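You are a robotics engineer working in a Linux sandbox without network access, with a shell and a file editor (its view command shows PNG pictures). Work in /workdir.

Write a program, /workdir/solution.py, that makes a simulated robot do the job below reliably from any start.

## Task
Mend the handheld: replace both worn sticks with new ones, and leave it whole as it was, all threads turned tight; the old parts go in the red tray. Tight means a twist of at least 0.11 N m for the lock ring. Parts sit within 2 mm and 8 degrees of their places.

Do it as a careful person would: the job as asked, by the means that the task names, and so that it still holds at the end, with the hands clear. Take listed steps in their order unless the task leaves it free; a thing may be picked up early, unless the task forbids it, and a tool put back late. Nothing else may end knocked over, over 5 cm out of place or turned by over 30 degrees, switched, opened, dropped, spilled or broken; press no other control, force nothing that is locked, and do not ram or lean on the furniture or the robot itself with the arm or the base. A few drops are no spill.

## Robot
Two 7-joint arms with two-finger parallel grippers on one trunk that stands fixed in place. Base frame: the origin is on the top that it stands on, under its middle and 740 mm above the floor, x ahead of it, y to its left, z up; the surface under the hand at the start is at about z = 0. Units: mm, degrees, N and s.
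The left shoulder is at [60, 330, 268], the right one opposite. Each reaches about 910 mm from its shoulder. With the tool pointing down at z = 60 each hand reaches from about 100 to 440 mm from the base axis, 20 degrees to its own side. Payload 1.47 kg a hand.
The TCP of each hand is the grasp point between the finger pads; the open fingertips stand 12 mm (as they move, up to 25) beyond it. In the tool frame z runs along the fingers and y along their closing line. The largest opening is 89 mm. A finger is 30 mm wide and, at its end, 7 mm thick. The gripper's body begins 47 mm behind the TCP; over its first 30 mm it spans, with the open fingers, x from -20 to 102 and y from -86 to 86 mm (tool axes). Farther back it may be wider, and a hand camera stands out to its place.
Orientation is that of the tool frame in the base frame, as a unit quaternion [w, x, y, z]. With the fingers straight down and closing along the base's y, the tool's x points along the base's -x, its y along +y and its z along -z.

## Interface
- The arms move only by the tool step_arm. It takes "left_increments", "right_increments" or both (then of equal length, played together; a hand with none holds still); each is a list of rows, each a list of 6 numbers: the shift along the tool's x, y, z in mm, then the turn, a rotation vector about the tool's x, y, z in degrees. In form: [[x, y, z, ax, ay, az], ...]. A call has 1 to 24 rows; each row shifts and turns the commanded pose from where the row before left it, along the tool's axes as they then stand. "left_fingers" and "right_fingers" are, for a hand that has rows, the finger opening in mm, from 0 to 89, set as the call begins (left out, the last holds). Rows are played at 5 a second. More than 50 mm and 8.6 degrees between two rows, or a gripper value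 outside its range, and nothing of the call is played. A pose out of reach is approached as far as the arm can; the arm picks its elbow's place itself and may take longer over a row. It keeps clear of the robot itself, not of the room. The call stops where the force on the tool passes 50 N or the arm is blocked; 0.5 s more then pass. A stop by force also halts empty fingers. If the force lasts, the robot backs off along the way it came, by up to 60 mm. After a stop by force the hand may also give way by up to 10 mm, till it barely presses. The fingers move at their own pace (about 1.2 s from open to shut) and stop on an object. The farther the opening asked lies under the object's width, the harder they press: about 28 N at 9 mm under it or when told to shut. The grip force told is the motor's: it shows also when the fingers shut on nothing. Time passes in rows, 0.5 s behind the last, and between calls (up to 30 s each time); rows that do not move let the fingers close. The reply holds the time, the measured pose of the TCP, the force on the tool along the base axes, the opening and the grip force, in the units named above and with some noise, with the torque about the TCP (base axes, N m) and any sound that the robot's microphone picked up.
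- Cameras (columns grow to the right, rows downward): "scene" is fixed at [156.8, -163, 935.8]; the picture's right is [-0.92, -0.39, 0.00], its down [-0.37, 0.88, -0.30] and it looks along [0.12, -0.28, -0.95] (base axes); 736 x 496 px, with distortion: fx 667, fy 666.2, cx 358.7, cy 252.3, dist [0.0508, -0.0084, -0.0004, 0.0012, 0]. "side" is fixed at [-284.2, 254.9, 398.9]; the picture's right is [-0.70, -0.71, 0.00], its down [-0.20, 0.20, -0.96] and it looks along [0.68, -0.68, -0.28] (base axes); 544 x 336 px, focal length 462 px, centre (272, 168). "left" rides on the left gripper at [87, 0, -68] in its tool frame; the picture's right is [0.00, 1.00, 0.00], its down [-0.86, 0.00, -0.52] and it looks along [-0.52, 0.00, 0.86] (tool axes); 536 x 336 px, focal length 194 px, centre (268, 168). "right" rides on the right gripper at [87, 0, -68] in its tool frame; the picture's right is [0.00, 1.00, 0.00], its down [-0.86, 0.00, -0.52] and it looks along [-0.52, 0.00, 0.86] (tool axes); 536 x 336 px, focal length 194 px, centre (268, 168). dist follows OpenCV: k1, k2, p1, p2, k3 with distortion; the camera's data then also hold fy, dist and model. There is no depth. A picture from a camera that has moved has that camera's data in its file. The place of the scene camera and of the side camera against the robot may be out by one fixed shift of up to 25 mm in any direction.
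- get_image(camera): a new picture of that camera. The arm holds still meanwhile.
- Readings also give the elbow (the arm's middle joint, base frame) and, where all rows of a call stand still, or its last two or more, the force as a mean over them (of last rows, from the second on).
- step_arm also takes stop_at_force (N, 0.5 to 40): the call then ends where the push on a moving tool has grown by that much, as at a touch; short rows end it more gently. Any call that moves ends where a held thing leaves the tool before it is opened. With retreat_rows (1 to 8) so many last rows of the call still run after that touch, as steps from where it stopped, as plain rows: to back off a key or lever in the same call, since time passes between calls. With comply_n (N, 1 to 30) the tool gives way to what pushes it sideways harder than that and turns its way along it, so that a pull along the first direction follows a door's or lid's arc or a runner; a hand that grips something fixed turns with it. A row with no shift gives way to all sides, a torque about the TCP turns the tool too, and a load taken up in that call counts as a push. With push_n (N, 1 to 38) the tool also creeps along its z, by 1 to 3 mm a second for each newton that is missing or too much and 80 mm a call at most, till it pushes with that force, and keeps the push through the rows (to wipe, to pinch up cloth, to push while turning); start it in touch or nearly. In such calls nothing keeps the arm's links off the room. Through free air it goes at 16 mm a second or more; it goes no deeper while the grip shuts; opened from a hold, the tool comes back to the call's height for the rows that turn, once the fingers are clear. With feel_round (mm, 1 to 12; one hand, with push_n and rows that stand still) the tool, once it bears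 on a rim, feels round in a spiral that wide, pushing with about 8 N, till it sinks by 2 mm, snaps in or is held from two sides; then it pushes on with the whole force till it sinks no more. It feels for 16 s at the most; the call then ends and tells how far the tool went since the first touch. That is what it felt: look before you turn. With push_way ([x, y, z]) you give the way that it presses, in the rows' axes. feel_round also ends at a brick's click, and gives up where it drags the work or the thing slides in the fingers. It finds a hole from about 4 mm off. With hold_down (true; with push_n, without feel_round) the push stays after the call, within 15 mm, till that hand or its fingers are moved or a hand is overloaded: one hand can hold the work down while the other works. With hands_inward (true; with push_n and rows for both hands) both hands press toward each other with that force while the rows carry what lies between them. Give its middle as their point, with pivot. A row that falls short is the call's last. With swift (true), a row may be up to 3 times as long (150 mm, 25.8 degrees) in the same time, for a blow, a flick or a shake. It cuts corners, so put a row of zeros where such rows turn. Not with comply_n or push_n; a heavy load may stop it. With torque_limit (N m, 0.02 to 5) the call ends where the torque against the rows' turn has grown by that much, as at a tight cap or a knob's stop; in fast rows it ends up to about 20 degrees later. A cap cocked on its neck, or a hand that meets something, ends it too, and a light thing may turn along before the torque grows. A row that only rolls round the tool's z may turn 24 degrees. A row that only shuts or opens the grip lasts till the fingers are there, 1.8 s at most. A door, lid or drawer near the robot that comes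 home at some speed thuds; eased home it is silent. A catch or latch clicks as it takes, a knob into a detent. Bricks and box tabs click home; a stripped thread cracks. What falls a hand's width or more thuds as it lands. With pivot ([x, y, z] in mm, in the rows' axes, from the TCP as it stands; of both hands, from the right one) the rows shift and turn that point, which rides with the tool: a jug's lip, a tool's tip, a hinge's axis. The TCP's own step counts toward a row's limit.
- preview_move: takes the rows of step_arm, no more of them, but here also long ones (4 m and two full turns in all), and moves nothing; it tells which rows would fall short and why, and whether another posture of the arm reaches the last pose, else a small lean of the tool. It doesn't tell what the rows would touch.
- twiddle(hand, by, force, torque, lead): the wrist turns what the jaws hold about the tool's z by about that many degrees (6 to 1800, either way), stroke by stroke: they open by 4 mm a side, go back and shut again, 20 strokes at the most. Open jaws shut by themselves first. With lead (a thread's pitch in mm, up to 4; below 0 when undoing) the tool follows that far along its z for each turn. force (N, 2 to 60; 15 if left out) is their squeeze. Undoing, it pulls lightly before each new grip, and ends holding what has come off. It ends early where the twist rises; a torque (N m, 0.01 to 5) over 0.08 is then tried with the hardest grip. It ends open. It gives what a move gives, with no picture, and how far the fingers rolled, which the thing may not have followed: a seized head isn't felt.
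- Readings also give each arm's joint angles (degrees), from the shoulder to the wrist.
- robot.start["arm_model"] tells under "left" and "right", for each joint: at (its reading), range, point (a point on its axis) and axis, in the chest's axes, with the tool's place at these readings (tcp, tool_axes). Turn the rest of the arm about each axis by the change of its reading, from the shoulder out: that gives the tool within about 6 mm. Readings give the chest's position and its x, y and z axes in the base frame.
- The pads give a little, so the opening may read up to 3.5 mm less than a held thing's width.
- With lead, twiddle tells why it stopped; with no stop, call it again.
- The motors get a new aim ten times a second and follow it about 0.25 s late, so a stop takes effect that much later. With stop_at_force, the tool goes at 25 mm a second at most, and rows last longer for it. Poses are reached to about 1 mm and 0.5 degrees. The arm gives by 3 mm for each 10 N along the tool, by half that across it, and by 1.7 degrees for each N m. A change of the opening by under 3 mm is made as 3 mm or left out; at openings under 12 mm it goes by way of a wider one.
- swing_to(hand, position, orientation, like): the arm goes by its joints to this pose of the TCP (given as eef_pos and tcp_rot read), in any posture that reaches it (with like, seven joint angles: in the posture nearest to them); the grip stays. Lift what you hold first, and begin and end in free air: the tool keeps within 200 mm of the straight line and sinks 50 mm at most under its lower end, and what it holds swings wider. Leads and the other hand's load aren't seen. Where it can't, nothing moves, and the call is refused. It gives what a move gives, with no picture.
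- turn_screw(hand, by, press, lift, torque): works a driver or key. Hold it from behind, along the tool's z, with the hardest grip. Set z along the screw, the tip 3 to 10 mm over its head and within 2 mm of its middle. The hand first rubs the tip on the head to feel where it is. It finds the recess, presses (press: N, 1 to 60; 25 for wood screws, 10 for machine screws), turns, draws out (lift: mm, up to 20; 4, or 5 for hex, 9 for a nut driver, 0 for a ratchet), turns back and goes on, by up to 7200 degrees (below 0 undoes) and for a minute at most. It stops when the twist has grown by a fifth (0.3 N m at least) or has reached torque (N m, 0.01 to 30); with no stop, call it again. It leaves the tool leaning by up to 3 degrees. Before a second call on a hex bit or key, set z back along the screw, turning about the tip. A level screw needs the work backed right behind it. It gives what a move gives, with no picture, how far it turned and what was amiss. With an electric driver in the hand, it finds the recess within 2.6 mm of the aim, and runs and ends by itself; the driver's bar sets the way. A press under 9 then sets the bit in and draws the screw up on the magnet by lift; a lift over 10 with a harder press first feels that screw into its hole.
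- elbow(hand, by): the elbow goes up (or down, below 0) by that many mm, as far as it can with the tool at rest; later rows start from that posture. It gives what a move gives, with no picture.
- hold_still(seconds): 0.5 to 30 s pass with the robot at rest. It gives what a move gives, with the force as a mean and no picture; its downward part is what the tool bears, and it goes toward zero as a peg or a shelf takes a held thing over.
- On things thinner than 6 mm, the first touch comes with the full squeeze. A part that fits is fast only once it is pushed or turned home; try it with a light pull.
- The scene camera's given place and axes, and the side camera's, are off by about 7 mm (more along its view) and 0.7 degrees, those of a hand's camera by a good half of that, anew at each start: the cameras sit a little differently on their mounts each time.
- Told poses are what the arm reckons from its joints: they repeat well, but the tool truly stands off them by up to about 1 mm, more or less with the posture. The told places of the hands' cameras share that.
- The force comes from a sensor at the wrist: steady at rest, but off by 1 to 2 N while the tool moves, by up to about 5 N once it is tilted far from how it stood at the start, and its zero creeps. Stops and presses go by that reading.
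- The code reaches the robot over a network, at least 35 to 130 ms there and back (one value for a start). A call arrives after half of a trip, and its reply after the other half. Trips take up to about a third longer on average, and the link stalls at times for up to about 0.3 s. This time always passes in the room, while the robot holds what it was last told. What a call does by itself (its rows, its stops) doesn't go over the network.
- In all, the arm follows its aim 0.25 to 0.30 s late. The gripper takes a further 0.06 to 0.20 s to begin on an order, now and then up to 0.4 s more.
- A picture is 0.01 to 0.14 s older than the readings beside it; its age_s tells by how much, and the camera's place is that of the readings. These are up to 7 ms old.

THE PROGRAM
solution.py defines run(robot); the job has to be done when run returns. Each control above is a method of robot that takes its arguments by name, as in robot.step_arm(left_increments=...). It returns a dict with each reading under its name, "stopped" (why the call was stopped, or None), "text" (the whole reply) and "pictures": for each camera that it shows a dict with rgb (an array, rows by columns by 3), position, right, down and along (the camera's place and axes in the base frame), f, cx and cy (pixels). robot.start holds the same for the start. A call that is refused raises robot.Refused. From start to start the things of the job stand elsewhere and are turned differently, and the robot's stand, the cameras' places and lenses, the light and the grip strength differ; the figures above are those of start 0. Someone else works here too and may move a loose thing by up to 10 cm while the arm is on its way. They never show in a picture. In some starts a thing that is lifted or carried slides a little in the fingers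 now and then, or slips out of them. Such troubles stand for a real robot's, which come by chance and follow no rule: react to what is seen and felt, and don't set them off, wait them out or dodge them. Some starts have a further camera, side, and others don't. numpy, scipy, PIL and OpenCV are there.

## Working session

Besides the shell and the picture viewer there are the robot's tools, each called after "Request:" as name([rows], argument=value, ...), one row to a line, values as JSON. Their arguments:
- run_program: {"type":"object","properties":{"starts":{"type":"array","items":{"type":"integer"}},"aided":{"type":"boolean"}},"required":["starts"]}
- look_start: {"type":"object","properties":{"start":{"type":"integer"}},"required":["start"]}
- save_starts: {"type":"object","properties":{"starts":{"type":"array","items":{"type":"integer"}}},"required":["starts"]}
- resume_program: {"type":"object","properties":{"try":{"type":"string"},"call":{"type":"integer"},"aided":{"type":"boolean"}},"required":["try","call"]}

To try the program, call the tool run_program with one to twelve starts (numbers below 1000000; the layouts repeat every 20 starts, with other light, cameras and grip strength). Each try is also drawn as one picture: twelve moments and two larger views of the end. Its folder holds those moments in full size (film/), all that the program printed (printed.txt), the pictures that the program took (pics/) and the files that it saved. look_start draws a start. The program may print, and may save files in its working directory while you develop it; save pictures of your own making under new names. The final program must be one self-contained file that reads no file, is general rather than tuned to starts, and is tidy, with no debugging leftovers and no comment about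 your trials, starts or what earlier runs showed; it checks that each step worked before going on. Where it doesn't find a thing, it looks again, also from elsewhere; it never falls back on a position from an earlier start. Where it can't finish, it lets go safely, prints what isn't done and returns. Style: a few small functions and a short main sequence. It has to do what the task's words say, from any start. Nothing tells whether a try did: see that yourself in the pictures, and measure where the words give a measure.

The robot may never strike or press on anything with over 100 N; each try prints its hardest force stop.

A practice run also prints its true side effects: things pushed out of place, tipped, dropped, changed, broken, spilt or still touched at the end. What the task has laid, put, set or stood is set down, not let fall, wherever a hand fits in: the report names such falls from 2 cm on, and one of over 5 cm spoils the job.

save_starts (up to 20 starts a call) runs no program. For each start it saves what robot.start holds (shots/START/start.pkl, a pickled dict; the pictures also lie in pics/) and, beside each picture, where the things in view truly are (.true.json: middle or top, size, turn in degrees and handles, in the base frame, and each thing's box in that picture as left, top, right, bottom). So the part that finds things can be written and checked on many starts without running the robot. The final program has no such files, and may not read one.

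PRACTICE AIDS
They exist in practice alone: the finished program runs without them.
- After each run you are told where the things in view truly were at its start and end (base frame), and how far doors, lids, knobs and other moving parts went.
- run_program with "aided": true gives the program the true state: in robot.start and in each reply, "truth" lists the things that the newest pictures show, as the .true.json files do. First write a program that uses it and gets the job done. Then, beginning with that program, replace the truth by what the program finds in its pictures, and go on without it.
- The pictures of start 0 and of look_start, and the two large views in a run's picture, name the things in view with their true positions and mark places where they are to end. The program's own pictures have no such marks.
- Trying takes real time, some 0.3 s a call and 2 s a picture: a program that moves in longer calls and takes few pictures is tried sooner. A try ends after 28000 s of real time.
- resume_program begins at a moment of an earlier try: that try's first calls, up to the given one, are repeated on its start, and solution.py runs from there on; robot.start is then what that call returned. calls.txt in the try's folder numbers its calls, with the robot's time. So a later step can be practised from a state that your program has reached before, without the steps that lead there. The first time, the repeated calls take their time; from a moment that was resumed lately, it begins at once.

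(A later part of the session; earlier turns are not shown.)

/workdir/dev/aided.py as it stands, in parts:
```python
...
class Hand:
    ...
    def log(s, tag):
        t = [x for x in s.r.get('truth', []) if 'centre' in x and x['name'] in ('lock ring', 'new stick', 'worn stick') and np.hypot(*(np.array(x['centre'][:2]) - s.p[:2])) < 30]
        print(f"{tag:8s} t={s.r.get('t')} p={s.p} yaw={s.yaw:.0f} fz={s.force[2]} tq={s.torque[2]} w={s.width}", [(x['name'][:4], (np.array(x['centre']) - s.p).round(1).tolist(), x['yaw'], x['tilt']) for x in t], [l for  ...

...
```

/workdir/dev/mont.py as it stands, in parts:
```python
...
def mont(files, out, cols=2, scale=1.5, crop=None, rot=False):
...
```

```bash
cd /workdir; echo == 5; grep -v -e snug -e turn runs/020_start5/printed.txt | cut -c1-190 | grep -v '^ *$' | tail -12; echo == 10; head -24 runs/020_start10/printed.txt | cut -c1-220; echo == 7; grep -e parked -e 'ring ' runs/020_start7/printed.txt | cut -c1-190
```

```text
== 5
probe    t=224.1 p=[ 290.3 -339.    66. ] yaw=-147 fz=0.3 tq=0.01 w=17.6 [('new ', [-1.3, 0.0, -34.0], -91.0, 0)] []
new_in   t=226.2 p=[ 290.1 -338.3   85.4] yaw=-147 fz=-0.4 tq=0.01 w=36.4 [('new ', [-1.1, -0.7, -53.4], -91.0, 0)] []
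ring     t=235.4 p=[272.  -83.8  26.9] yaw=-131 fz=-0.4 tq=0.0 w=42.4 [('lock', [0.0, -0.2, -20.9], -116.0, 0)] []
carried  t=238.4 p=[ 291.  -170.9   85.7] yaw=-101 fz=-0.6 tq=0.0 w=42.4 [('new ', [-1.0, -0.1, -53.7], -90.0, 0), ('lock', [0.0, -0.1, -21.7], -86.0, 0)] []
probe    t=241.9 p=[ 291.5 -170.9   57.1] yaw=-100 fz=0.1 tq=0.03 w=42.4 [('new ', [-1.5, -0.1, -25.1], -89.0, 0), ('lock', [-0.5, -0.1, -21.1], -86.0, 0)] []
TURNED 723.2281767321849
done     t=300.5 p=[ 291.5 -171.    85.2] yaw=-194 fz=-0.7 tq=0.0 w=55.6 [('new ', [-0.5, 0.0, -53.2], -90.0, 0), ('lock', [1.5, 0.0, -52.2], -87.0, 0)] []
ring     t=311.3 p=[335.8 -83.6  36.2] yaw=-137 fz=5.2 tq=-0.04 w=30.4 [('lock', [-1.8, 0.6, -30.2], -4.0, 0)] []
carried  t=315.3 p=[ 291.3 -339.7   84.8] yaw=-137 fz=-0.7 tq=0.0 w=29.6 [('new ', [-1.3, 0.7, -52.8], -90.0, 0)] []
probe    t=318.7 p=[ 292.  -338.4   56.9] yaw=-138 fz=0.3 tq=0.01 w=29.6 [('new ', [-2.0, -0.6, -24.9], -90.0, 0)] []
TURNED 1321.5533772825293
done     t=441.1 p=[ 292.2 -339.    88.5] yaw=-19 fz=-0.7 tq=0.01 w=55.6 [('new ', [-1.2, -1.0, -56.5], -90.0, 0)] []
== 10
work     t=14.7 p=[ 290.6 -277.6  201. ] yaw=-1 fz=0.1 tq=0.01 w=58.1 [] []
down     t=40.5 p=[ 242.7 -221.6   54.5] yaw=-194 fz=0.2 tq=0.0 w=54.7 [('lock', [-0.7, 0.6, -21.5], -90.0, 0), ('worn', [-2.7, 0.6, -22.5], -90.0, 0)] []
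pull7 -0.4 t=76.8 p=[ 242.3 -221.3   61.9] yaw=-104 fz=-0.2 tq=0.0 w=42.5 [('lock', [-0.3, 0.3, -22.9], -89.0, 0), ('worn', [-1.3, 0.3, -29.9], -90.0, 0)] []
STOP stopped in row 4 (right hand): the held thing left the tool; the commanded pose is now the measured one t=78.2 p=[ 242.6 -221.3   88.2] yaw=-104 fz=-0.2 tq=0.0 w=29.9 [('lock', [-0.6, 0.3, -52.2], -90.0, 0), ('worn'
off      t=78.2 p=[ 242.6 -221.3   88.2] yaw=-104 fz=-0.2 tq=0.0 w=29.9 [('lock', [-0.6, 0.3, -52.2], -90.0, 0), ('worn', [-2.6, 0.3, -56.2], -90.0, 0)] []
carried  t=79.7 p=[ 221.3 -132.2   85.8] yaw=-129 fz=-0.2 tq=0.01 w=29.9 [] []
parked   t=83.3 p=[ 221.7 -133.    25.3] yaw=-129 fz=0.5 tq=0.01 w=29.9 [] []
down     t=92.2 p=[ 243.5 -389.    53.4] yaw=-243 fz=0.3 tq=0.0 w=56.1 [('lock', [-0.5, 0.0, -20.4], -90.0, 0), ('worn', [-2.5, 0.0, -21.4], -90.0, 0)] []
pull7 -0.2 t=128.0 p=[ 242.9 -389.1   61.8] yaw=-153 fz=0.0 tq=0.0 w=43.5 [('lock', [0.1, 0.1, -22.8], -88.0, 0), ('worn', [-1.9, 0.1, -29.8], -90.0, 0)] []
off      t=129.3 p=[ 243.5 -389.4   87.8] yaw=-153 fz=-0.2 tq=0.0 w=43.5 [('lock', [-0.5, -0.6, -22.8], -88.0, 0), ('worn', [-2.5, 0.4, -55.8], -90.0, 0)] []
carried  t=132.0 p=[ 284.2 -132.5   87.6] yaw=-139 fz=-0.2 tq=0.01 w=43.5 [('lock', [-0.2, 0.5, -22.6], -73.0, 0)] []
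parked   t=135.6 p=[ 284.4 -132.7   28.2] yaw=-139 fz=-0.2 tq=0.0 w=43.5 [('lock', [-0.4, -0.3, -22.2], -73.0, 0)] []
worn     t=141.7 p=[ 241.4 -220.6   66.7] yaw=-114 fz=5.6 tq=-0.01 w=18.0 [('lock', [0.6, -0.4, -30.7], -89.0, 0), ('worn', [-1.4, -0.4, -34.7], -90.0, 0)] []
out      t=143.3 p=[ 241.5 -220.1   98.4] yaw=-114 fz=-2.2 tq=-0.02 w=18.0 [('lock', [0.5, 0.1, -44.4], -89.0, 5), ('worn', [-1.5, -0.9, -34.4], -90.0, 0)] []
STOP stopped in row 4 (right hand): the held thing left the tool; the commanded pose is now the measured one t=144.7 p=[ 297.7 -314.    98.4] yaw=-140 fz=0.0 tq=0.0 w=5.4 [] []
carried  t=144.7 p=[ 297.7 -314.    98.4] yaw=-140 fz=0.0 tq=0.0 w=5.4 [] []
in tray  t=149.2 p=[ 362.8 -403.7   48.4] yaw=-140 fz=0.0 tq=0.0 w=5.4 [] []
worn     t=155.9 p=[ 238.7 -390.4   65.4] yaw=-163 fz=0.5 tq=0.01 w=17.7 [('worn', [-0.7, -0.6, -26.4], -111.0, 6)] []
out      t=157.5 p=[ 238.8 -390.2   98.4] yaw=-163 fz=0.0 tq=0.0 w=17.7 [('worn', [-1.8, 0.2, -26.4], -111.0, 6)] []
carried  t=159.1 p=[ 344.1 -390.7   98.2] yaw=-161 fz=0.1 tq=0.0 w=17.7 [('worn', [-1.1, -0.3, -26.2], -109.0, 6)] []
in tray  t=163.6 p=[ 405.1 -377.8   49.9] yaw=-161 fz=0.8 tq=0.0 w=17.7 [('worn', [-1.1, -0.2, -26.9], -109.0, 6)] []
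new      t=175.1 p=[ 384.9 -161.2   54.5] yaw=-114 fz=0.2 tq=0.0 w=18.0 [('new ', [-1.9, -0.8, -31.5], -90.0, 1)] []
carried  t=178.2 p=[ 272.5 -223.2   97.8] yaw=-114 fz=0.0 tq=0.0 w=17.7 [('new ', [4.5, 12.2, -26.8], -62.0, 57), ('lock', [2.5, -3.8, -52.8], -100.0, 6), ('worn', [0.5, -3.8, -55.8], -103.0, 6)] []
probe    t=180.0 p=[ 271.7 -223.5   87.9] yaw=-114 fz=1.3 tq=0.01 w=17.7 [('new ', [5.3, 13.5, -23.9], -53.0, 67), ('lock', [1.3, -2.5, -42.9], -103.0, 9), ('worn', [0.3, -2.5, -46.9], -102.0, 9)] []
== 7
parked   t=95.0 p=[ 270.7 -133.8   30.7] yaw=-137 fz=0.5 tq=0.0 w=42.4 [('lock', [0.3, -0.2, -24.7], -31.0, 0)] []
parked   t=148.6 p=[ 334.8 -132.8   28.9] yaw=-144 fz=0.6 tq=0.0 w=44.0 [('lock', [0.2, -0.2, -22.9], -83.0, 0)] []
ring     t=227.4 p=[ 271.1 -134.2   26.4] yaw=-137 fz=0.5 tq=0.0 w=42.4 [('lock', [-0.1, 0.2, -20.4], -32.0, 0)] []
ring     t=303.2 p=[ 334.9 -132.7   26.7] yaw=-144 fz=0.6 tq=0.01 w=44.0 [('lock', [-0.9, -0.3, -20.7], -83.0, 0)] []
```

```bash
cd /workdir; cat > dev/moves.py <<'E'
import sys,glob,pickle,numpy as np
for d in sys.argv[1:]:
    last={}
    for f in sorted(glob.glob(d+'/*.pkl')):
        T=pickle.load(open(f,'rb')).get('truth') or []
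        for t in T:
            if 'centre' in t and not any(k in t['name'] for k in ('stick','ring')):
                c=np.array(t['centre']); k=t['name']
                if k in last and np.linalg.norm(c-last[k])>3: print(d,f.split('/')[-1],k,last[k],c,t['yaw'])
                last[k]=c
E
python3 dev/moves.py runs/019* runs/020*; grep -h -e carried runs/020_start[3-9]/printed.txt | sed 's/.*w=//' | cut -c1-150 | sed "s/('new ', \[[^]]*-5[0-9]\.[0-9]\][^)]*), //"
```

```text
runs/020_start10 18_worn_held.pkl handheld [ 230. -305.   20.] [ 230. -303.   30.] -90.0
runs/020_start10 19_red.pkl handheld [ 230. -303.   30.] [ 260. -309.   28.] -111.0
runs/020_start10 30_new_over.pkl handheld [ 260. -308.   28.] [ 246. -306.   27.] -103.0
runs/020_start10 41_done.pkl yellow plug [234. -54.   6.] [250. -51.   6.] 3.0
runs/020_start10 46_done.pkl handheld [ 244. -306.   27.] [ 248. -300.   27.] -105.0
runs/020_start7 16_parked.pkl green tray [ 413. -195.    6.] [ 416. -199.    6.] -71.0
42.4 [('lock', [0.0, -0.1, -24.5], -31.0, 0)] []
44.0 [('lock', [-0.5, -0.6, -23.4], -83.0, 0)] []
17.6 [('worn', [-0.9, 1.1, -32.2], -135.0, 2)] []
17.9 [('worn', [-2.2, -1.2, -33.2], -95.0, 1)] []
17.6 [('new ', [-1.5, -1.2, -33.9], -86.0, 1)] []
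17.9 [('new ', [-1.6, -0.7, -33.4], -89.0, 2)] []
42.4 [('lock', [-0.2, 0.0, -20.7], -4.0, 0)] []
44.0 [('lock', [0.2, 0.0, -21.6], -88.0, 0)] []
42.9 [('lock', [0.2, 0.0, -24.4], -42.0, 1)] []
43.9 [('lock', [0.1, 0.2, -23.7], -94.0, 0)] []
17.7 [('worn', [0.5, 1.0, -32.8], -137.0, 0)] []
17.9 [('worn', [16.9, -10.8, -75.7], -137.0, 0), ('worn', [-1.1, -0.8, -32.7], -100.0, 0)] []
17.9 [('new ', [-1.7, 0.6, -32.7], -90.0, 3)] []
17.9 [('new ', [-1.2, -0.9, -32.0], -90.0, 0)] []
42.4 [('lock', [0.6, -0.6, -20.3], -10.0, 0)] []
43.9 [('lock', [-0.4, -1.2, -21.2], -89.0, 0)] []
42.4 [('lock', [0.1, 0.2, -23.0], -116.0, 0)] []
42.4 [('lock', [-0.6, 0.0, -22.8], -2.0, 0)] []
18.0 [('worn', [-0.9, 1.4, -32.3], -133.0, 0)] []
17.6 [('worn', [-2.0, -1.1, -32.3], -96.0, 0)] []
18.0 [('new ', [-1.9, -0.1, -31.2], -89.0, 1)] []
17.6 [('new ', [-1.5, -0.1, -33.5], -91.0, 0)] []
42.4 [('lock', [0.0, -0.1, -21.7], -86.0, 0)] []
29.6 [('new ', [-1.3, 0.7, -52.8], -90.0, 0)] []
43.7 [('lock', [0.7, -0.4, -24.0], -120.0, 0)] []
43.1 [('lock', [0.1, -0.6, -23.0], -94.0, 0)] []
17.7 [('worn', [-0.7, -0.4, -33.1], -136.0, 1)] []
18.0 [('worn', [-1.1, 0.0, -31.4], -104.0, 5)] []
17.7 [('new ', [-0.6, -0.2, -31.6], -90.0, 2)] []
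18.0 [('new ', [-0.7, -1.5, -32.4], -90.0, 0)] []
43.7 [('lock', [0.8, -2.0, -21.8], -88.0, 0)] []
43.1 [('lock', [-0.4, -1.2, -21.0], -86.0, 0)] []
42.4 [('lock', [0.1, 0.3, -24.9], -32.0, 0)] []
44.0 [('lock', [-0.4, -0.4, -23.2], -83.0, 0)] []
17.6 [('worn', [-0.8, 1.4, -32.7], -125.0, 0)] []
18.0 [('worn', [-2.3, -1.3, -31.7], -86.0, 1)] []
17.6 [('new ', [-0.9, -0.4, -32.8], -91.0, 1)] []
18.0 [('new ', [-1.5, 0.0, -32.6], -90.0, 1)] []
42.4 [('lock', [0.0, 0.2, -20.5], -4.0, 0)] []
44.0 [('lock', [-0.6, 0.2, -21.7], -88.0, 0)] []
43.9 [('lock', [0.4, 0.8, -23.9], -122.0, 0)] []
42.9 [('lock', [-0.3, -1.3, -23.6], -90.0, 0)] []
17.5 [('worn', [-1.4, -0.6, -34.4], -138.0, 0)] []
18.2 [('worn', [-1.5, -0.6, -32.5], -104.0, 1)] []
17.5 [('new ', [-1.0, 0.3, -31.6], -90.0, 3)] []
18.2 [('new ', [0.6, 0.0, -31.7], -90.0, 1)] []
43.9 [('new ', [-1.7, 0.2, -49.6], -99.0, 1), ('lock', [0.3, 0.2, -21.6], -90.0, 0)] []
42.9 [('lock', [0.5, -0.2, -21.5], -82.0, 0)] []
42.4 [('lock', [-0.5, 0.6, -23.6], -116.0, 0)] []
42.4 [('lock', [-0.6, 0.7, -23.6], -2.0, 0)] []
18.1 [('worn', [-2.3, 0.5, -32.2], -126.0, 0)] []
17.7 [('worn', [-1.9, -0.8, -32.2], -89.0, 0)] []
18.1 [('new ', [-2.1, -0.6, -31.4], -90.0, 0)] []
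17.7 [('new ', [-0.2, 0.0, -32.4], -90.0, 0)] []
42.4 [('lock', [-0.3, 0.3, -21.2], -86.0, 0)] []
42.4 [('lock', [-0.2, 0.1, -21.3], -2.0, 0)] []
```

```bash
cd /workdir; ls runs/020_start3/*.pkl | xargs -n1 basename | tr '\n' ' '; cat > dev/show.py <<'E'
import sys,glob,pickle,numpy as np,cv2,argparse
sys.path.insert(0,'dev'); from mont import mont
ap=argparse.ArgumentParser();ap.add_argument('files',nargs='+');ap.add_argument('-o',default='/workdir/v/a.png');ap.add_argument('-c',type=int,default=3);ap.add_argument('-s',type=float,default=1);ap.add_argument('--crop',type=int,nargs=4)
a=ap.parse_args(); ims=[]
for f in a.files:
    im=np.ascontiguousarray(pickle.load(open(f,'rb'))['pic']['rgb'][...,::-1])
    if a.crop: im=im[a.crop[1]:a.crop[3],a.crop[0]:a.crop[2]]
    im=cv2.resize(im,None,fx=a.s,fy=a.s,interpolation=cv2.INTER_CUBIC)
    cv2.putText(im,f.split('start')[-1][:-4],(3,14),0,0.45,(0,255,255),1); ims.append(im)
mont(ims,a.o,a.c,1)
E
python3 dev/show.py runs/0{19,20}*/01_ov0.pkl runs/020_start{3,4}/0[2-5]_ov*.pkl -c 3
```

```text
01_ov0.pkl 02_ov1.pkl 03_ov2.pkl 04_ov3.pkl 05_ov4.pkl 06_cal.pkl 07_cal.pkl 08_cal.pkl 09_cal.pkl 10_cal.pkl 11_ring.pkl 12_ring_held.pkl 13_parked.pkl 14_ring.pkl 15_ring_held.pkl 16_parked.pkl 17_worn.pkl 18_worn_held.pkl 19_red.pkl 20_red_over.pkl 21_red_done.pkl 22_worn.pkl 23_worn_held.pkl 24_red.pkl 25_red_over.pkl 26_red_done.pkl 27_socket.pkl 28_new.pkl 29_new_held.pkl 30_new_over.pkl 31_new_in.pkl 32_socket.pkl 33_new.pkl 34_new_held.pkl 35_new_over.pkl 36_new_in.pkl 37_fitted.pkl 38_loose.pkl 39_loose_held.pkl 40_ring_over.pkl 41_done.pkl 42_fitted.pkl 43_loose.pkl 44_loose_held.pkl 45_ring_over.pkl 46_done.pkl 47_end.pkl 
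```

View /workdir/v/a.png

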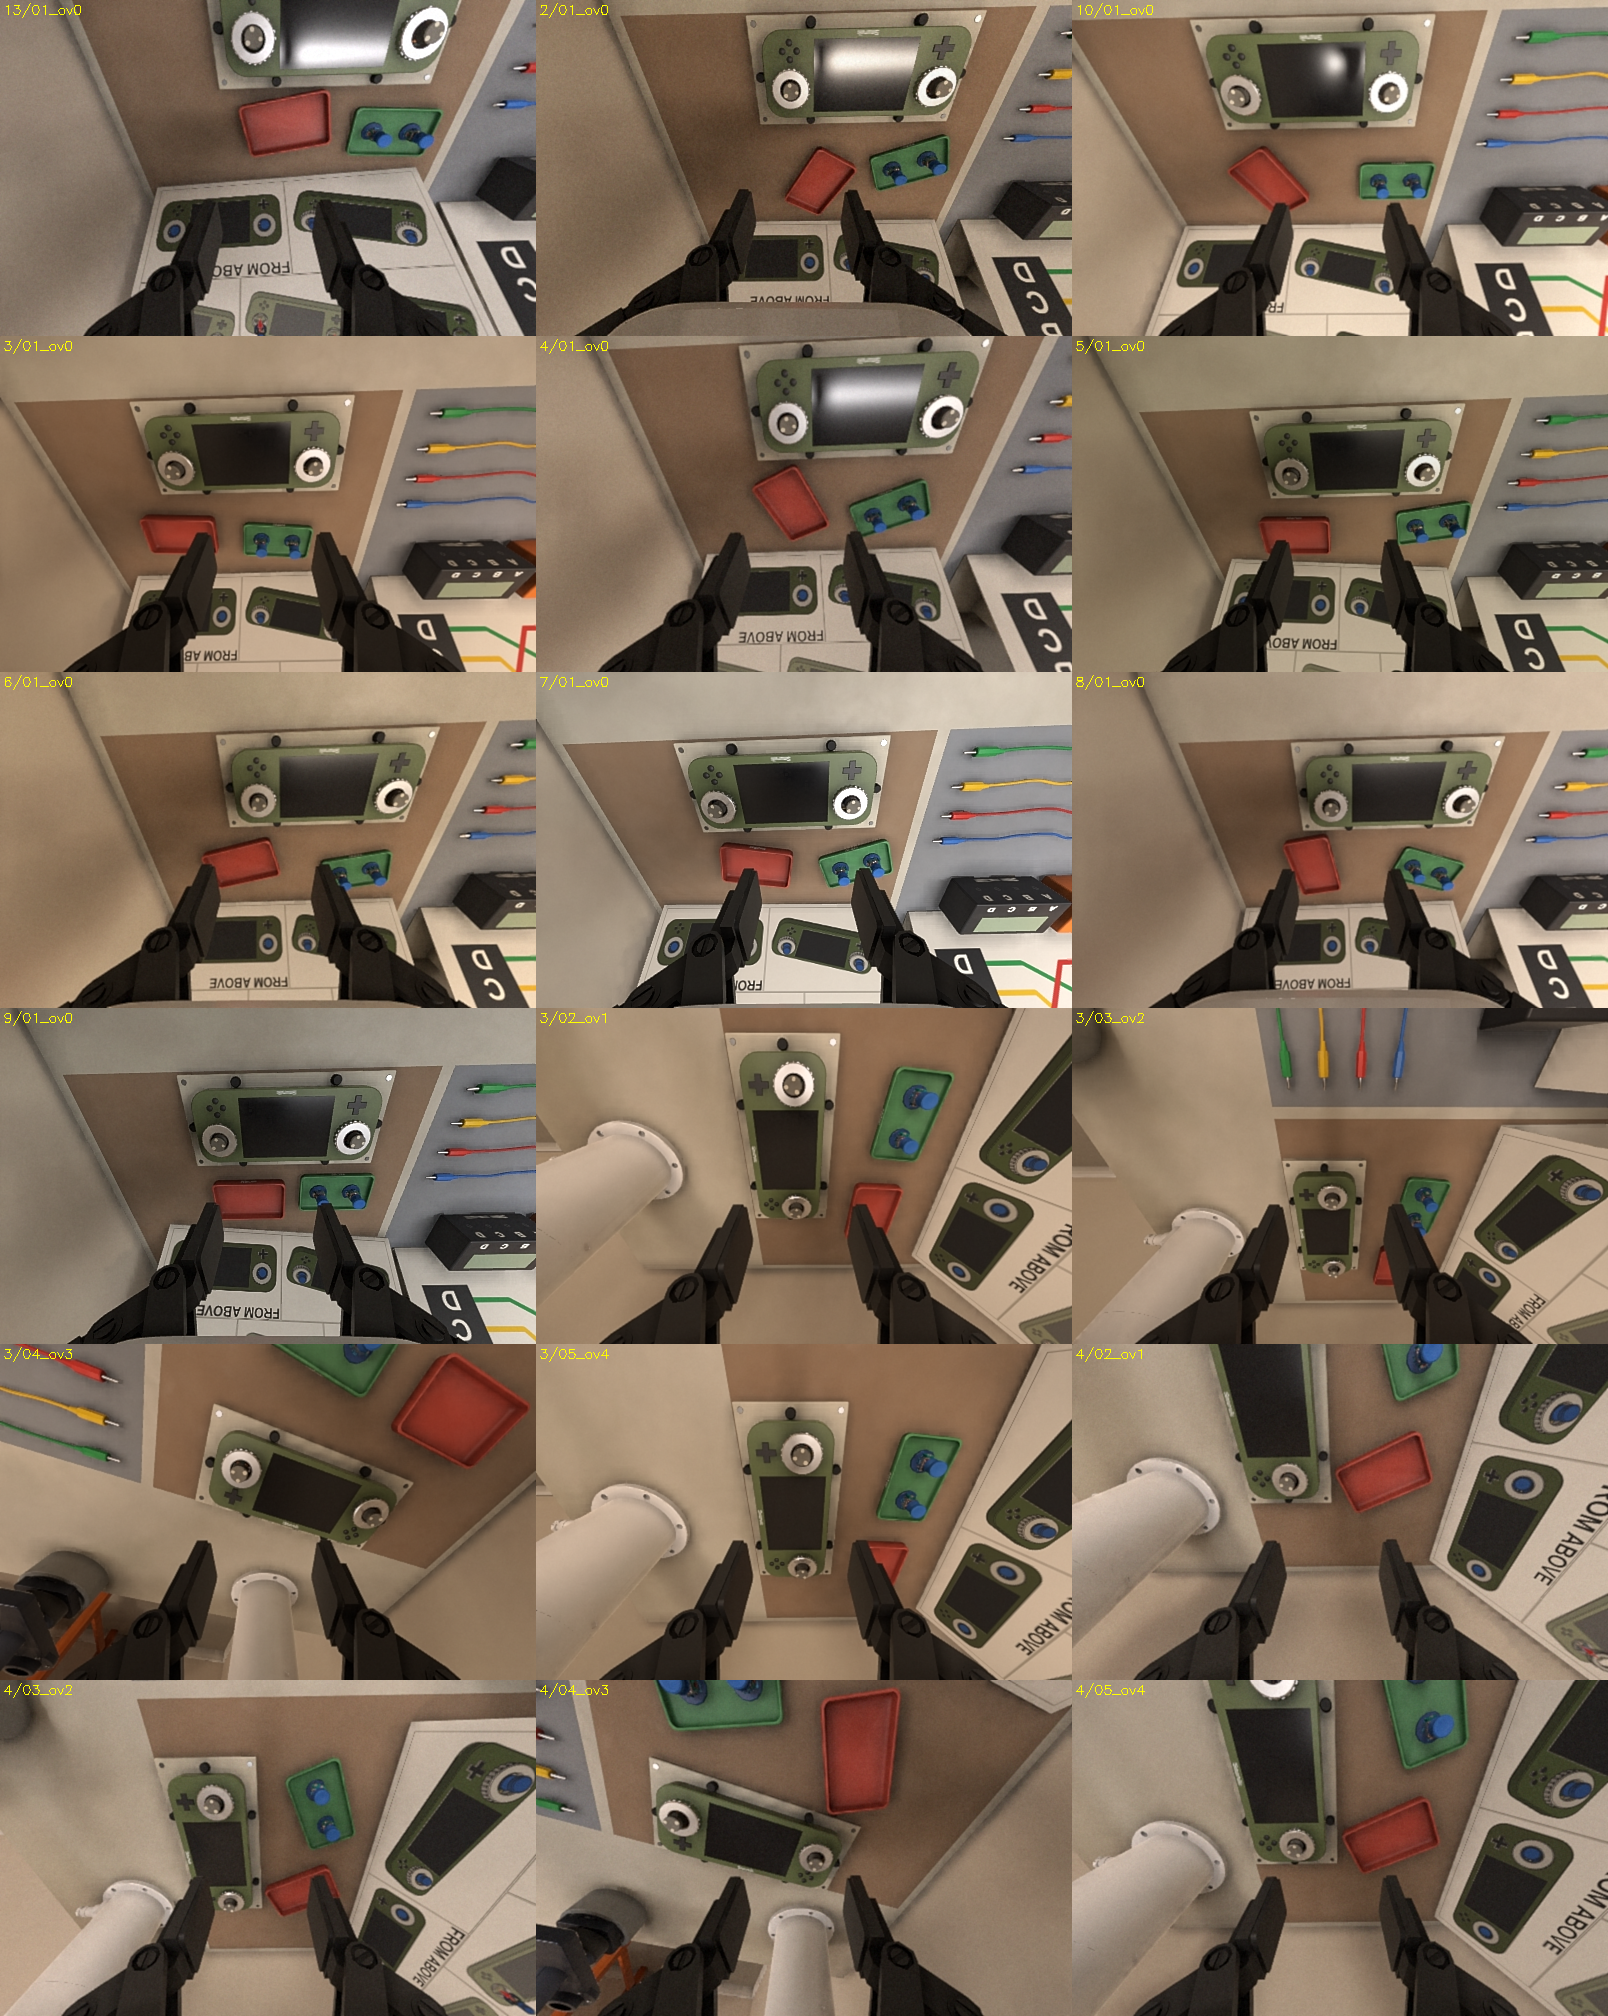

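```bash
cd /workdir; python3 dev/show.py runs/0{19,20}_start{2,13,3,4,5,6,7,8,9}/{11_ring,14_ring,16_parked,32_socket,33_new,36_new_in,43_loose,46_done}.pkl -c 8 -s 1.6 --crop 203 90 333 220 2>/dev/null || { F=$(for d in runs/019_start{2,13} runs/020_start{3,4,5,6,7,8,9}; do for n in 11_ring 14_ring 16_parked 32_socket 33_new 36_new_in 43_loose 46_done; do echo $d/$n.pkl; done; done); python3 dev/show.py $F -c 8 -s 1.6 --crop 203 90 333 220; }
```

```text
(no output)
```

View /workdir/v/a.png

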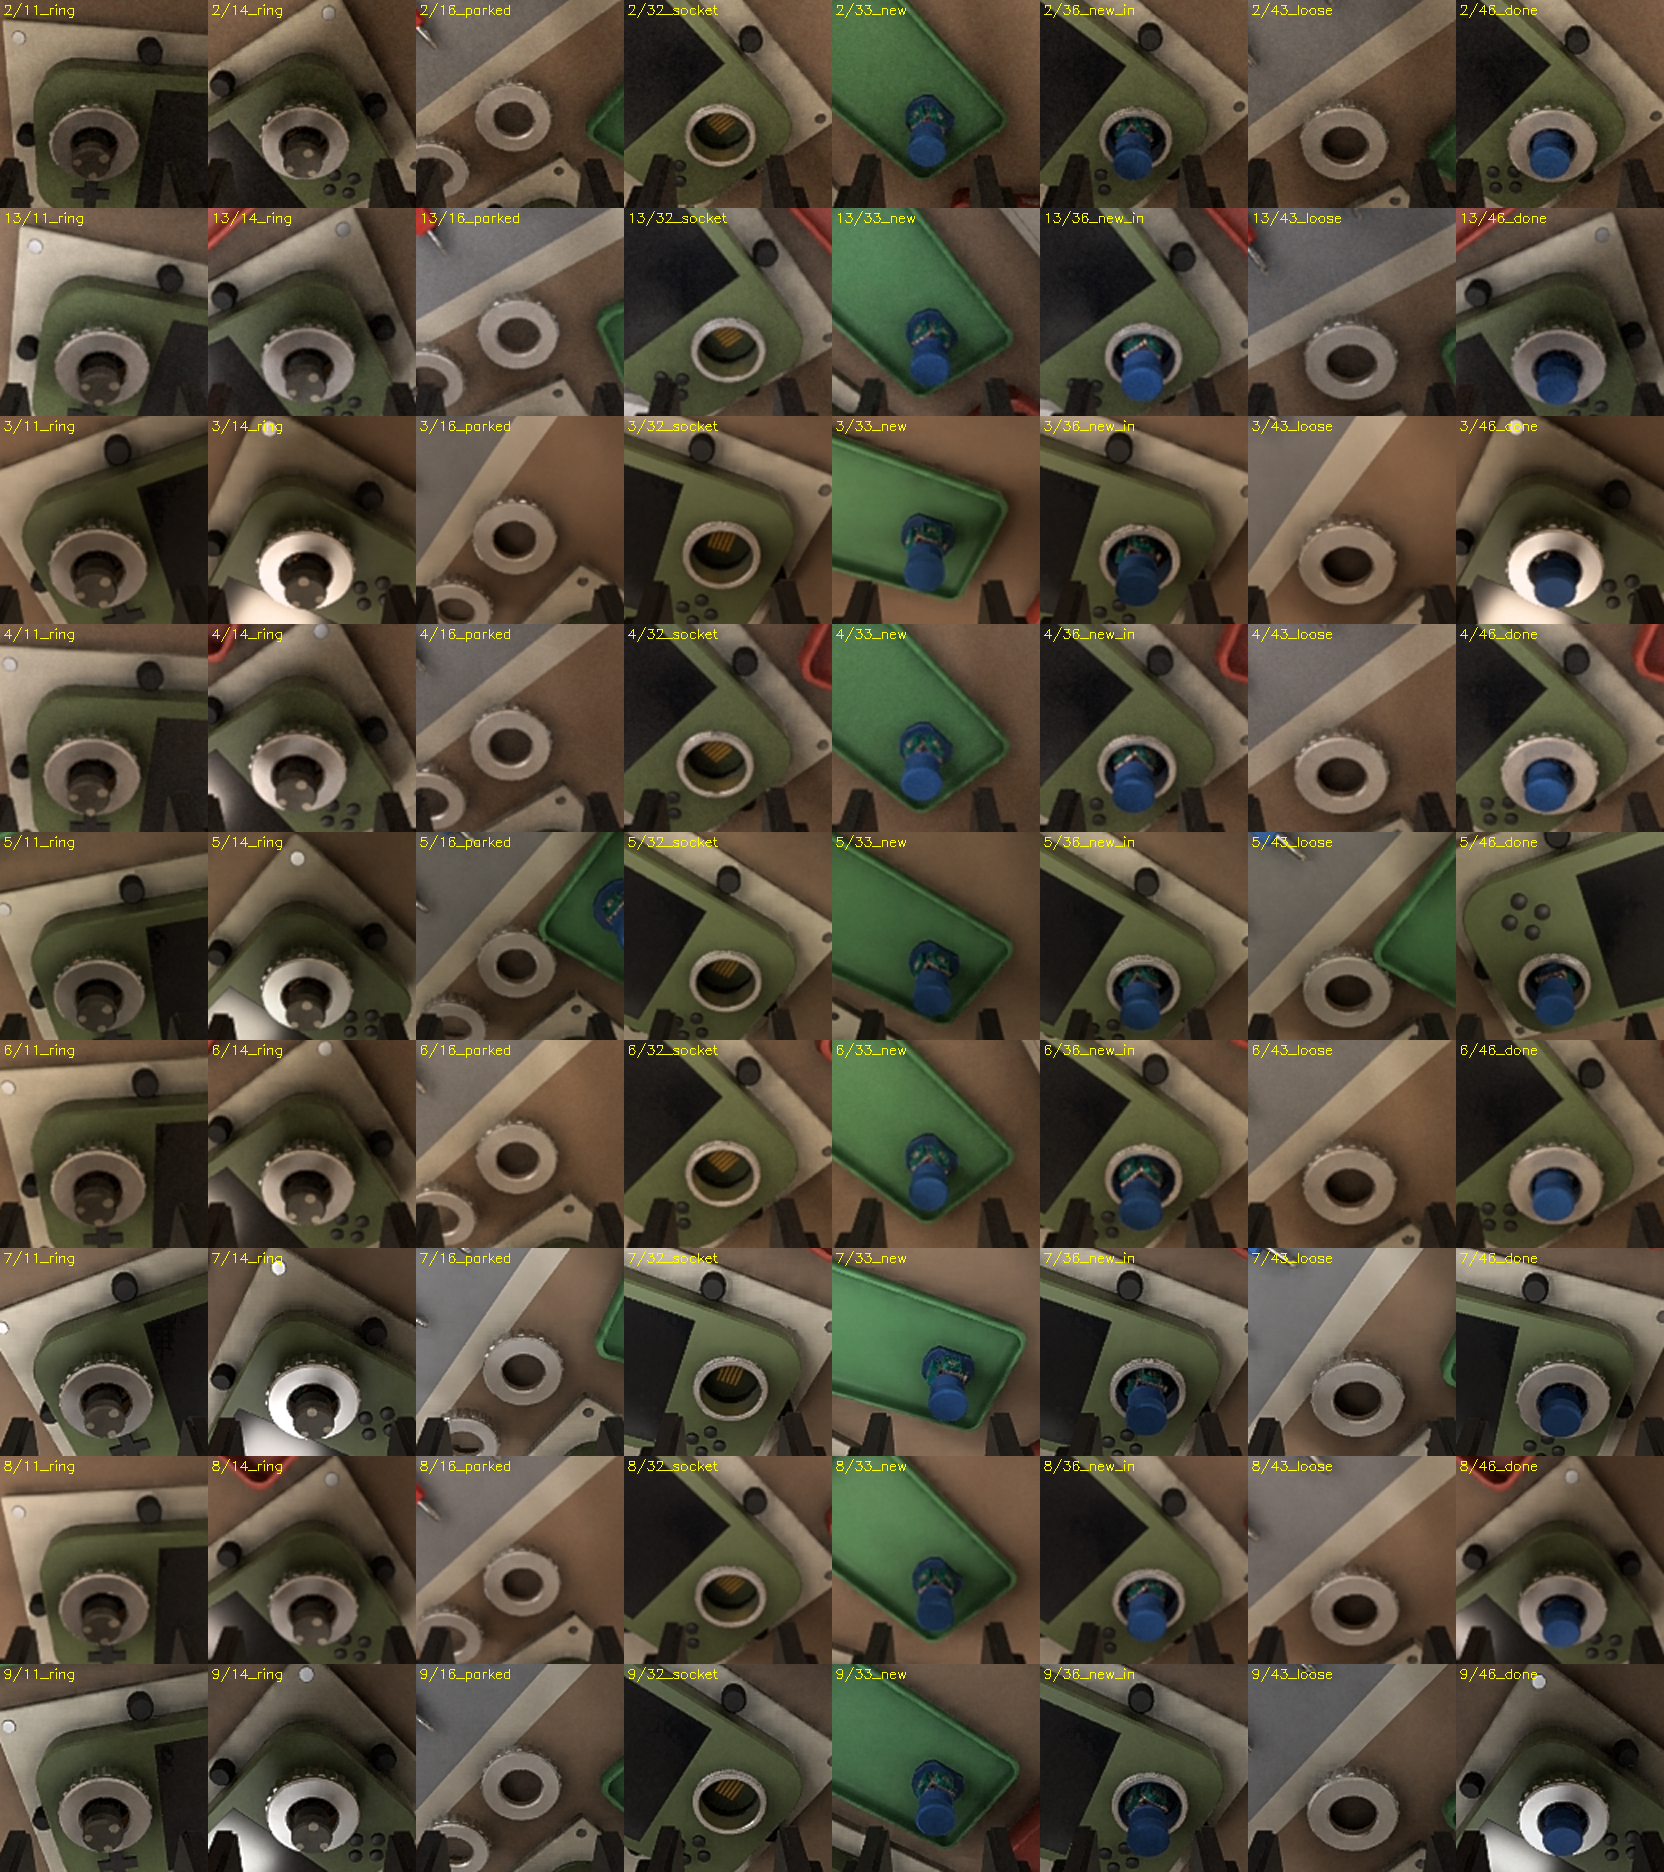

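```bash
cd /workdir; python3 - <<'E'
import pickle,glob,numpy as np
S=set()
for f in glob.glob('shots/*/start.pkl'):
    p=pickle.load(open(f,'rb'))['pictures']['right']
    S.add((p['f'],p['cx'],p['cy'],p['rgb'].shape,str(p.get('dist')),tuple(sorted(p))))
print(S)
p=pickle.load(open('runs/020_start3/06_cal.pkl','rb'))['pic']; print({k:v for k,v in p.items() if k!='rgb'})
E
cat > dev/vis.py <<'E'
import numpy as np, cv2
from scipy.optimize import least_squares
from scipy.spatial.transform import Rotation as Rot

class View:
    def __init__(self, picture, mount):
        self.rgb = picture['rgb'].astype(np.float32)
        self.told_place = np.array(picture['position'], float)
        self.told_axes = np.array([picture['right'], picture['down'], picture['along']], float)
        self.f, self.middle, self.mount = picture['f'], np.array([picture['cx'], picture['cy']]) - 0.5, mount
    def pose(self):
        return self.told_place + self.mount[:3] @ self.told_axes, Rot.from_rotvec(self.mount[3:], degrees=True).as_matrix() @ self.told_axes
    def pixel(self, points):
        place, axes = self.pose()
        local = (points - place) @ axes.T
        return self.middle + self.f * local[..., :2] / np.maximum(local[..., 2:], 1)
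    def sample(self, xy, z):
        where = self.pixel(np.dstack([xy, np.full(xy.shape[:2], z)])).astype(np.float32)
        return cv2.remap(self.rgb, where, None, cv2.INTER_CUBIC, borderMode=cv2.BORDER_REPLICATE)

def grid(centre, half, step):
    ticks = np.arange(-half, half + step / 2, step)
    return np.dstack(np.meshgrid(ticks, ticks, indexing='ij')) + centre[:2]

def lightness(rgb): return np.log(rgb @ np.float32([.3, .3, .4]) + 15)
def blueness(rgb): return (rgb[..., 2] - rgb[..., 0]) / 50

RING = (lightness, ((21.7, -1), (11.3, 1)))
COLLAR = (lightness, ((18, -1), (15, 1)))
CAP = (blueness, ((9, -1),))

def circle_map(view, kind, xy, z):
    shade, edges = kind
    step = xy[1, 0, 0] - xy[0, 0, 0]
    slope = np.dstack(np.gradient(cv2.GaussianBlur(shade(view.sample(xy, z)), (0, 0), 0.7 / step), step))
    slope /= np.linalg.norm(slope, axis=-1, keepdims=True) + 0.04
    around = grid(np.zeros(2), 24, step)
    far = np.linalg.norm(around, axis=-1, keepdims=True) + 1e-6
    bands = [(np.exp(-((far - radius) / step) ** 2), sign) for radius, sign in edges]
    kernel = sum(sign * band / band.sum() for band, sign in bands) * around / far / len(edges)
    return sum(cv2.filter2D(slope[..., i], -1, kernel[..., i].astype(np.float32), borderType=cv2.BORDER_CONSTANT) for i in (0, 1))

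def refine(view, kind, centre, z, info=None):
    shade, edges = kind
    turn = np.linspace(0, 2 * np.pi, 72, endpoint=False)
    rays, along = np.c_[np.cos(turn), np.sin(turn)], np.arange(-2, 2.01, 0.2)
    fit = np.r_[centre, np.zeros(len(edges))]
    for _ in range(3):
        rows, offs, weights = [], [], []
        for i, (radius, sign) in enumerate(edges):
            profile = shade(view.sample(fit[:2] + rays[:, None] * (radius + fit[2 + i] + along)[:, None], z))
            rise = np.maximum(sign * np.gradient(profile, 0.2, axis=1), 0) ** 3 * np.exp(-(along / 1.6) ** 2) + 1e-9
            rows.append(np.c_[rays, np.tile(np.eye(len(edges))[i], (72, 1))])
            offs.append(rise @ along / rise.sum(1))
            weights.append(np.minimum(np.cbrt(rise.max(1)) / 0.15, 1))
        rows, offs, weights = map(np.concatenate, (rows, offs, weights))
        fit += least_squares(lambda x: weights * (rows @ x - offs), 0 * fit, loss='soft_l1', f_scale=0.2).x
    if info is not None: info.append(fit[2:])
    return np.r_[fit[:2], z]

def spot(view, kind, guess, reach, info=None):
    xy = grid(guess, reach + 26, 1.0)
    score = circle_map(view, kind, xy, guess[2])[26:-26, 26:-26]
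    best = np.unravel_index(score.argmax(), score.shape)
    return refine(view, kind, xy[26:-26, 26:-26][best], guess[2], info), score[best]

def calibrate(sightings, rings, mount):
    def misfit(x):
        mount[:] = x[:6]
        errors = [(view.pixel(np.r_[x[6 + 2 * i:8 + 2 * i], 38]) - pixel) / 0.5 for view, i, pixel in sightings]
        return np.r_[np.concatenate(errors), x[:3] / 4, x[3:6] / 0.5]
    fit = least_squares(misfit, np.r_[mount, np.ravel(rings)], loss='soft_l1')
    misfit(fit.x)
    return fit.x[6:].reshape(-1, 2), fit.fun[:-6] * 0.5
E
cat > dev/tv1.py <<'E'
import sys,glob,pickle; sys.path.insert(0,'dev')
from vis import *
np.set_printoptions(precision=2,suppress=True,linewidth=200)
def tr(d,name):
    out=[]
    for t in d['truth']:
        if t['name']==name:
            c=np.array(t['centre'],float); a=np.radians(t['yaw']+90)
            if 'stick' in name: c[:2]+=2*np.array([np.cos(a),np.sin(a)])
            out.append(np.r_[c[:2],c[2]+(18.3 if 'stick' in name else 5.3),t['yaw']+90])
    return sorted(out,key=lambda c:-c[1])
def load(d,pat): return [pickle.load(open(f,'rb')) for f in sorted(glob.glob(f'{d}/{pat}.pkl'))]
def calib(d,verbose=False):
    mount=np.zeros(6); D=load(d,'*cal')+load(d,'01_ov0'); rings=np.array(tr(load(d,'01_ov0')[0],'lock ring'))[:,:2]
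    for it in range(2):
        S=[];info=[];sc=[]
        for k,x in enumerate(D):
            v=View(x['pic'],mount)
            for i in ([0] if k<5 else [0,1]):
                p,s=spot(v,RING,np.r_[rings[i],38],14,info); S.append((v,i,v.pixel(p))); sc.append(s)
        r,res=calibrate(S,rings,mount)
    if verbose: print(d[-8:],mount,(r-rings).ravel(),'rms',res.std().round(2),np.mean(info,0),np.array(sc))
    return mount
RUNS=sorted(glob.glob('runs/019*')+glob.glob('runs/020*'))
if __name__=='__main__':
  M={}
  for d in RUNS: M[d]=calib(d,True)
  pickle.dump(M,open('dev/mounts.pk','wb'))
  for pat,kind,name,z in [('*_ring',RING,'lock ring',38),('*_parked',RING,'lock ring',11),('*_loose',RING,'lock ring',11),('*_done',RING,'lock ring',38),('*_new',CAP,'new stick',40.5),('*_new_in',CAP,'new stick',50.5),('*_fitted',CAP,'new stick',50.5),('*_worn',COLLAR,'worn stick',32),('*_new_in',COLLAR,'new stick',32)]:
    E=[];info=[];sc=[]
    for d in RUNS:
      if d.endswith('t10'): continue
      for x in load(d,'[0-9][0-9]'+pat[1:]):
        c=min(tr(x,name),key=lambda c:np.linalg.norm(c[:2]-x['p'][:2]))
        if np.linalg.norm(c[:2]-x['p'][:2])>10: continue
        p,s=spot(View(x['pic'],M[d]),kind,np.r_[c[:2],z],30,info); E.append(np.r_[p[:2]-c[:2],0]@x['R']); sc.append(s)
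    E=np.array(E); print(pat,len(E),'bias',E.mean(0)[:2],'sd',E.std(0)[:2],'max',abs(E).max(0)[:2],'dr',np.mean(info,0),np.std(info,0),'score',np.min(sc).round(2),np.mean(sc).round(2))
E
python3 dev/tv1.py
```

```text
{(193.9, 268.0, 168.0, (336, 536, 3), 'None', ('age_s', 'along', 'cx', 'cy', 'down', 'f', 'position', 'rgb', 'right'))}
{'position': array([ 321.3, -138.9,  151.6]), 'right': array([ 0.9408, -0.339 , -0.0014]), 'down': array([-0.2885, -0.8031,  0.5213]), 'along': array([-0.1778, -0.49  , -0.8534]), 'f': 193.9, 'cx': 268.0, 'cy': 168.0, 'age_s': 0.03}
_start13 [ 0.51 -1.68 -0.61 -0.04 -0.2  -0.01] [ 0.19 -0.43 -0.47 -0.6 ] rms 0.19 [-0.04 -0.07] [0.7  0.68 0.71 0.66 0.7  0.73 0.74]
9_start2 [ 2.57  3.44 -7.86 -0.05 -0.34  0.42] [-0.2  -0.07  0.65 -0.33] rms 0.08 [-0.25  0.  ] [0.73 0.65 0.66 0.67 0.69 0.66 0.74]
_start10 [ 1.21 -3.81 -1.42 -0.06 -0.2   0.14] [-0.28  0.12 -1.23  0.12] rms 0.15 [-0.01 -0.08] [0.7  0.65 0.65 0.64 0.74 0.79 0.68]
0_start3 [ 2.34  0.79  5.74 -0.04 -0.15  0.03] [-0.11  0.2   0.11  0.02] rms 0.16 [0.03 0.07] [0.69 0.67 0.66 0.51 0.71 0.77 0.7 ]
0_start4 [ 5.23  0.55  3.69  0.25  0.08 -0.2 ] [-0.57 -0.3   0.88 -0.16] rms 0.17 [-0.12 -0.06] [0.74 0.69 0.7  0.68 0.71 0.69 0.77]
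0_start5 [ 1.85 -5.1  -4.24  0.02  0.03 -0.08] [ 0.44 -0.19  0.87  0.29] rms 0.16 [-0.2  -0.13] [0.69 0.62 0.63 0.66 0.7  0.71 0.71]
0_start6 [ 1.16  2.55  1.05  0.16 -0.1  -0.14] [-1.25  0.82 -0.87  0.88] rms 0.12 [-0.09 -0.09] [0.74 0.67 0.67 0.69 0.71 0.64 0.73]
0_start7 [-1.39  0.55 -2.07 -0.36  0.03 -0.06] [ 0.45  0.47  0.39 -0.27] rms 0.14 [-0.06  0.2 ] [0.69 0.63 0.62 0.56 0.7  0.67 0.69]
0_start8 [-1.37 -1.52 -7.49  0.1  -0.16 -0.15] [-0.47  0.06 -0.59 -0.08] rms 0.14 [-0.09 -0.15] [0.75 0.62 0.68 0.69 0.71 0.64 0.72]
0_start9 [-0.4   0.59 -1.92  0.04 -0.01  0.35] [ 0.99 -0.44  0.84 -1.13] rms 0.14 [-0.09  0.08] [0.7  0.65 0.67 0.65 0.73 0.67 0.7 ]
*_ring 18 bias [-0.09  0.06] sd [0.61 0.39] max [1.43 0.84] dr [-0.07 -0.01] [0.13 0.23] score 0.62 0.68
*_parked 18 bias [ 0.39 -0.07] sd [0.46 0.8 ] max [1.26 2.02] dr [-0.22 -0.22] [0.1  0.14] score 0.75 0.79
*_loose 18 bias [ 0.34 -0.07] sd [0.44 0.76] max [1.01 2.05] dr [-0.16 -0.21] [0.1  0.14] score 0.78 0.81
*_done 17 bias [ 0.01 -0.16] sd [0.58 0.67] max [1.37 1.76] dr [-0.04  0.08] [0.15 0.18] score 0.62 0.66
*_new 18 bias [ 0.95 -1.24] sd [0.58 0.72] max [2.18 2.66] dr [0.2] [0.1] score 0.74 0.83
*_new_in 18 bias [-0.2 -1. ] sd [2.01 0.55] max [4.62 2.2 ] dr [0.23] [0.24] score 0.69 0.82
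*_fitted 18 bias [ 0.45 -0.88] sd [1.54 0.44] max [4.58 1.87] dr [0.2] [0.18] score 0.78 0.84
*_worn 18 bias [-0.11  0.16] sd [0.65 0.79] max [1.15 1.82] dr [ 0.7  -0.17] [0.12 0.17] score 0.52 0.57
*_new_in 18 bias [ 0.29 -0.05] sd [0.4  0.61] max [0.95 1.39] dr [ 0.72 -0.25] [0.09 0.17] score 0.54 0.58
```

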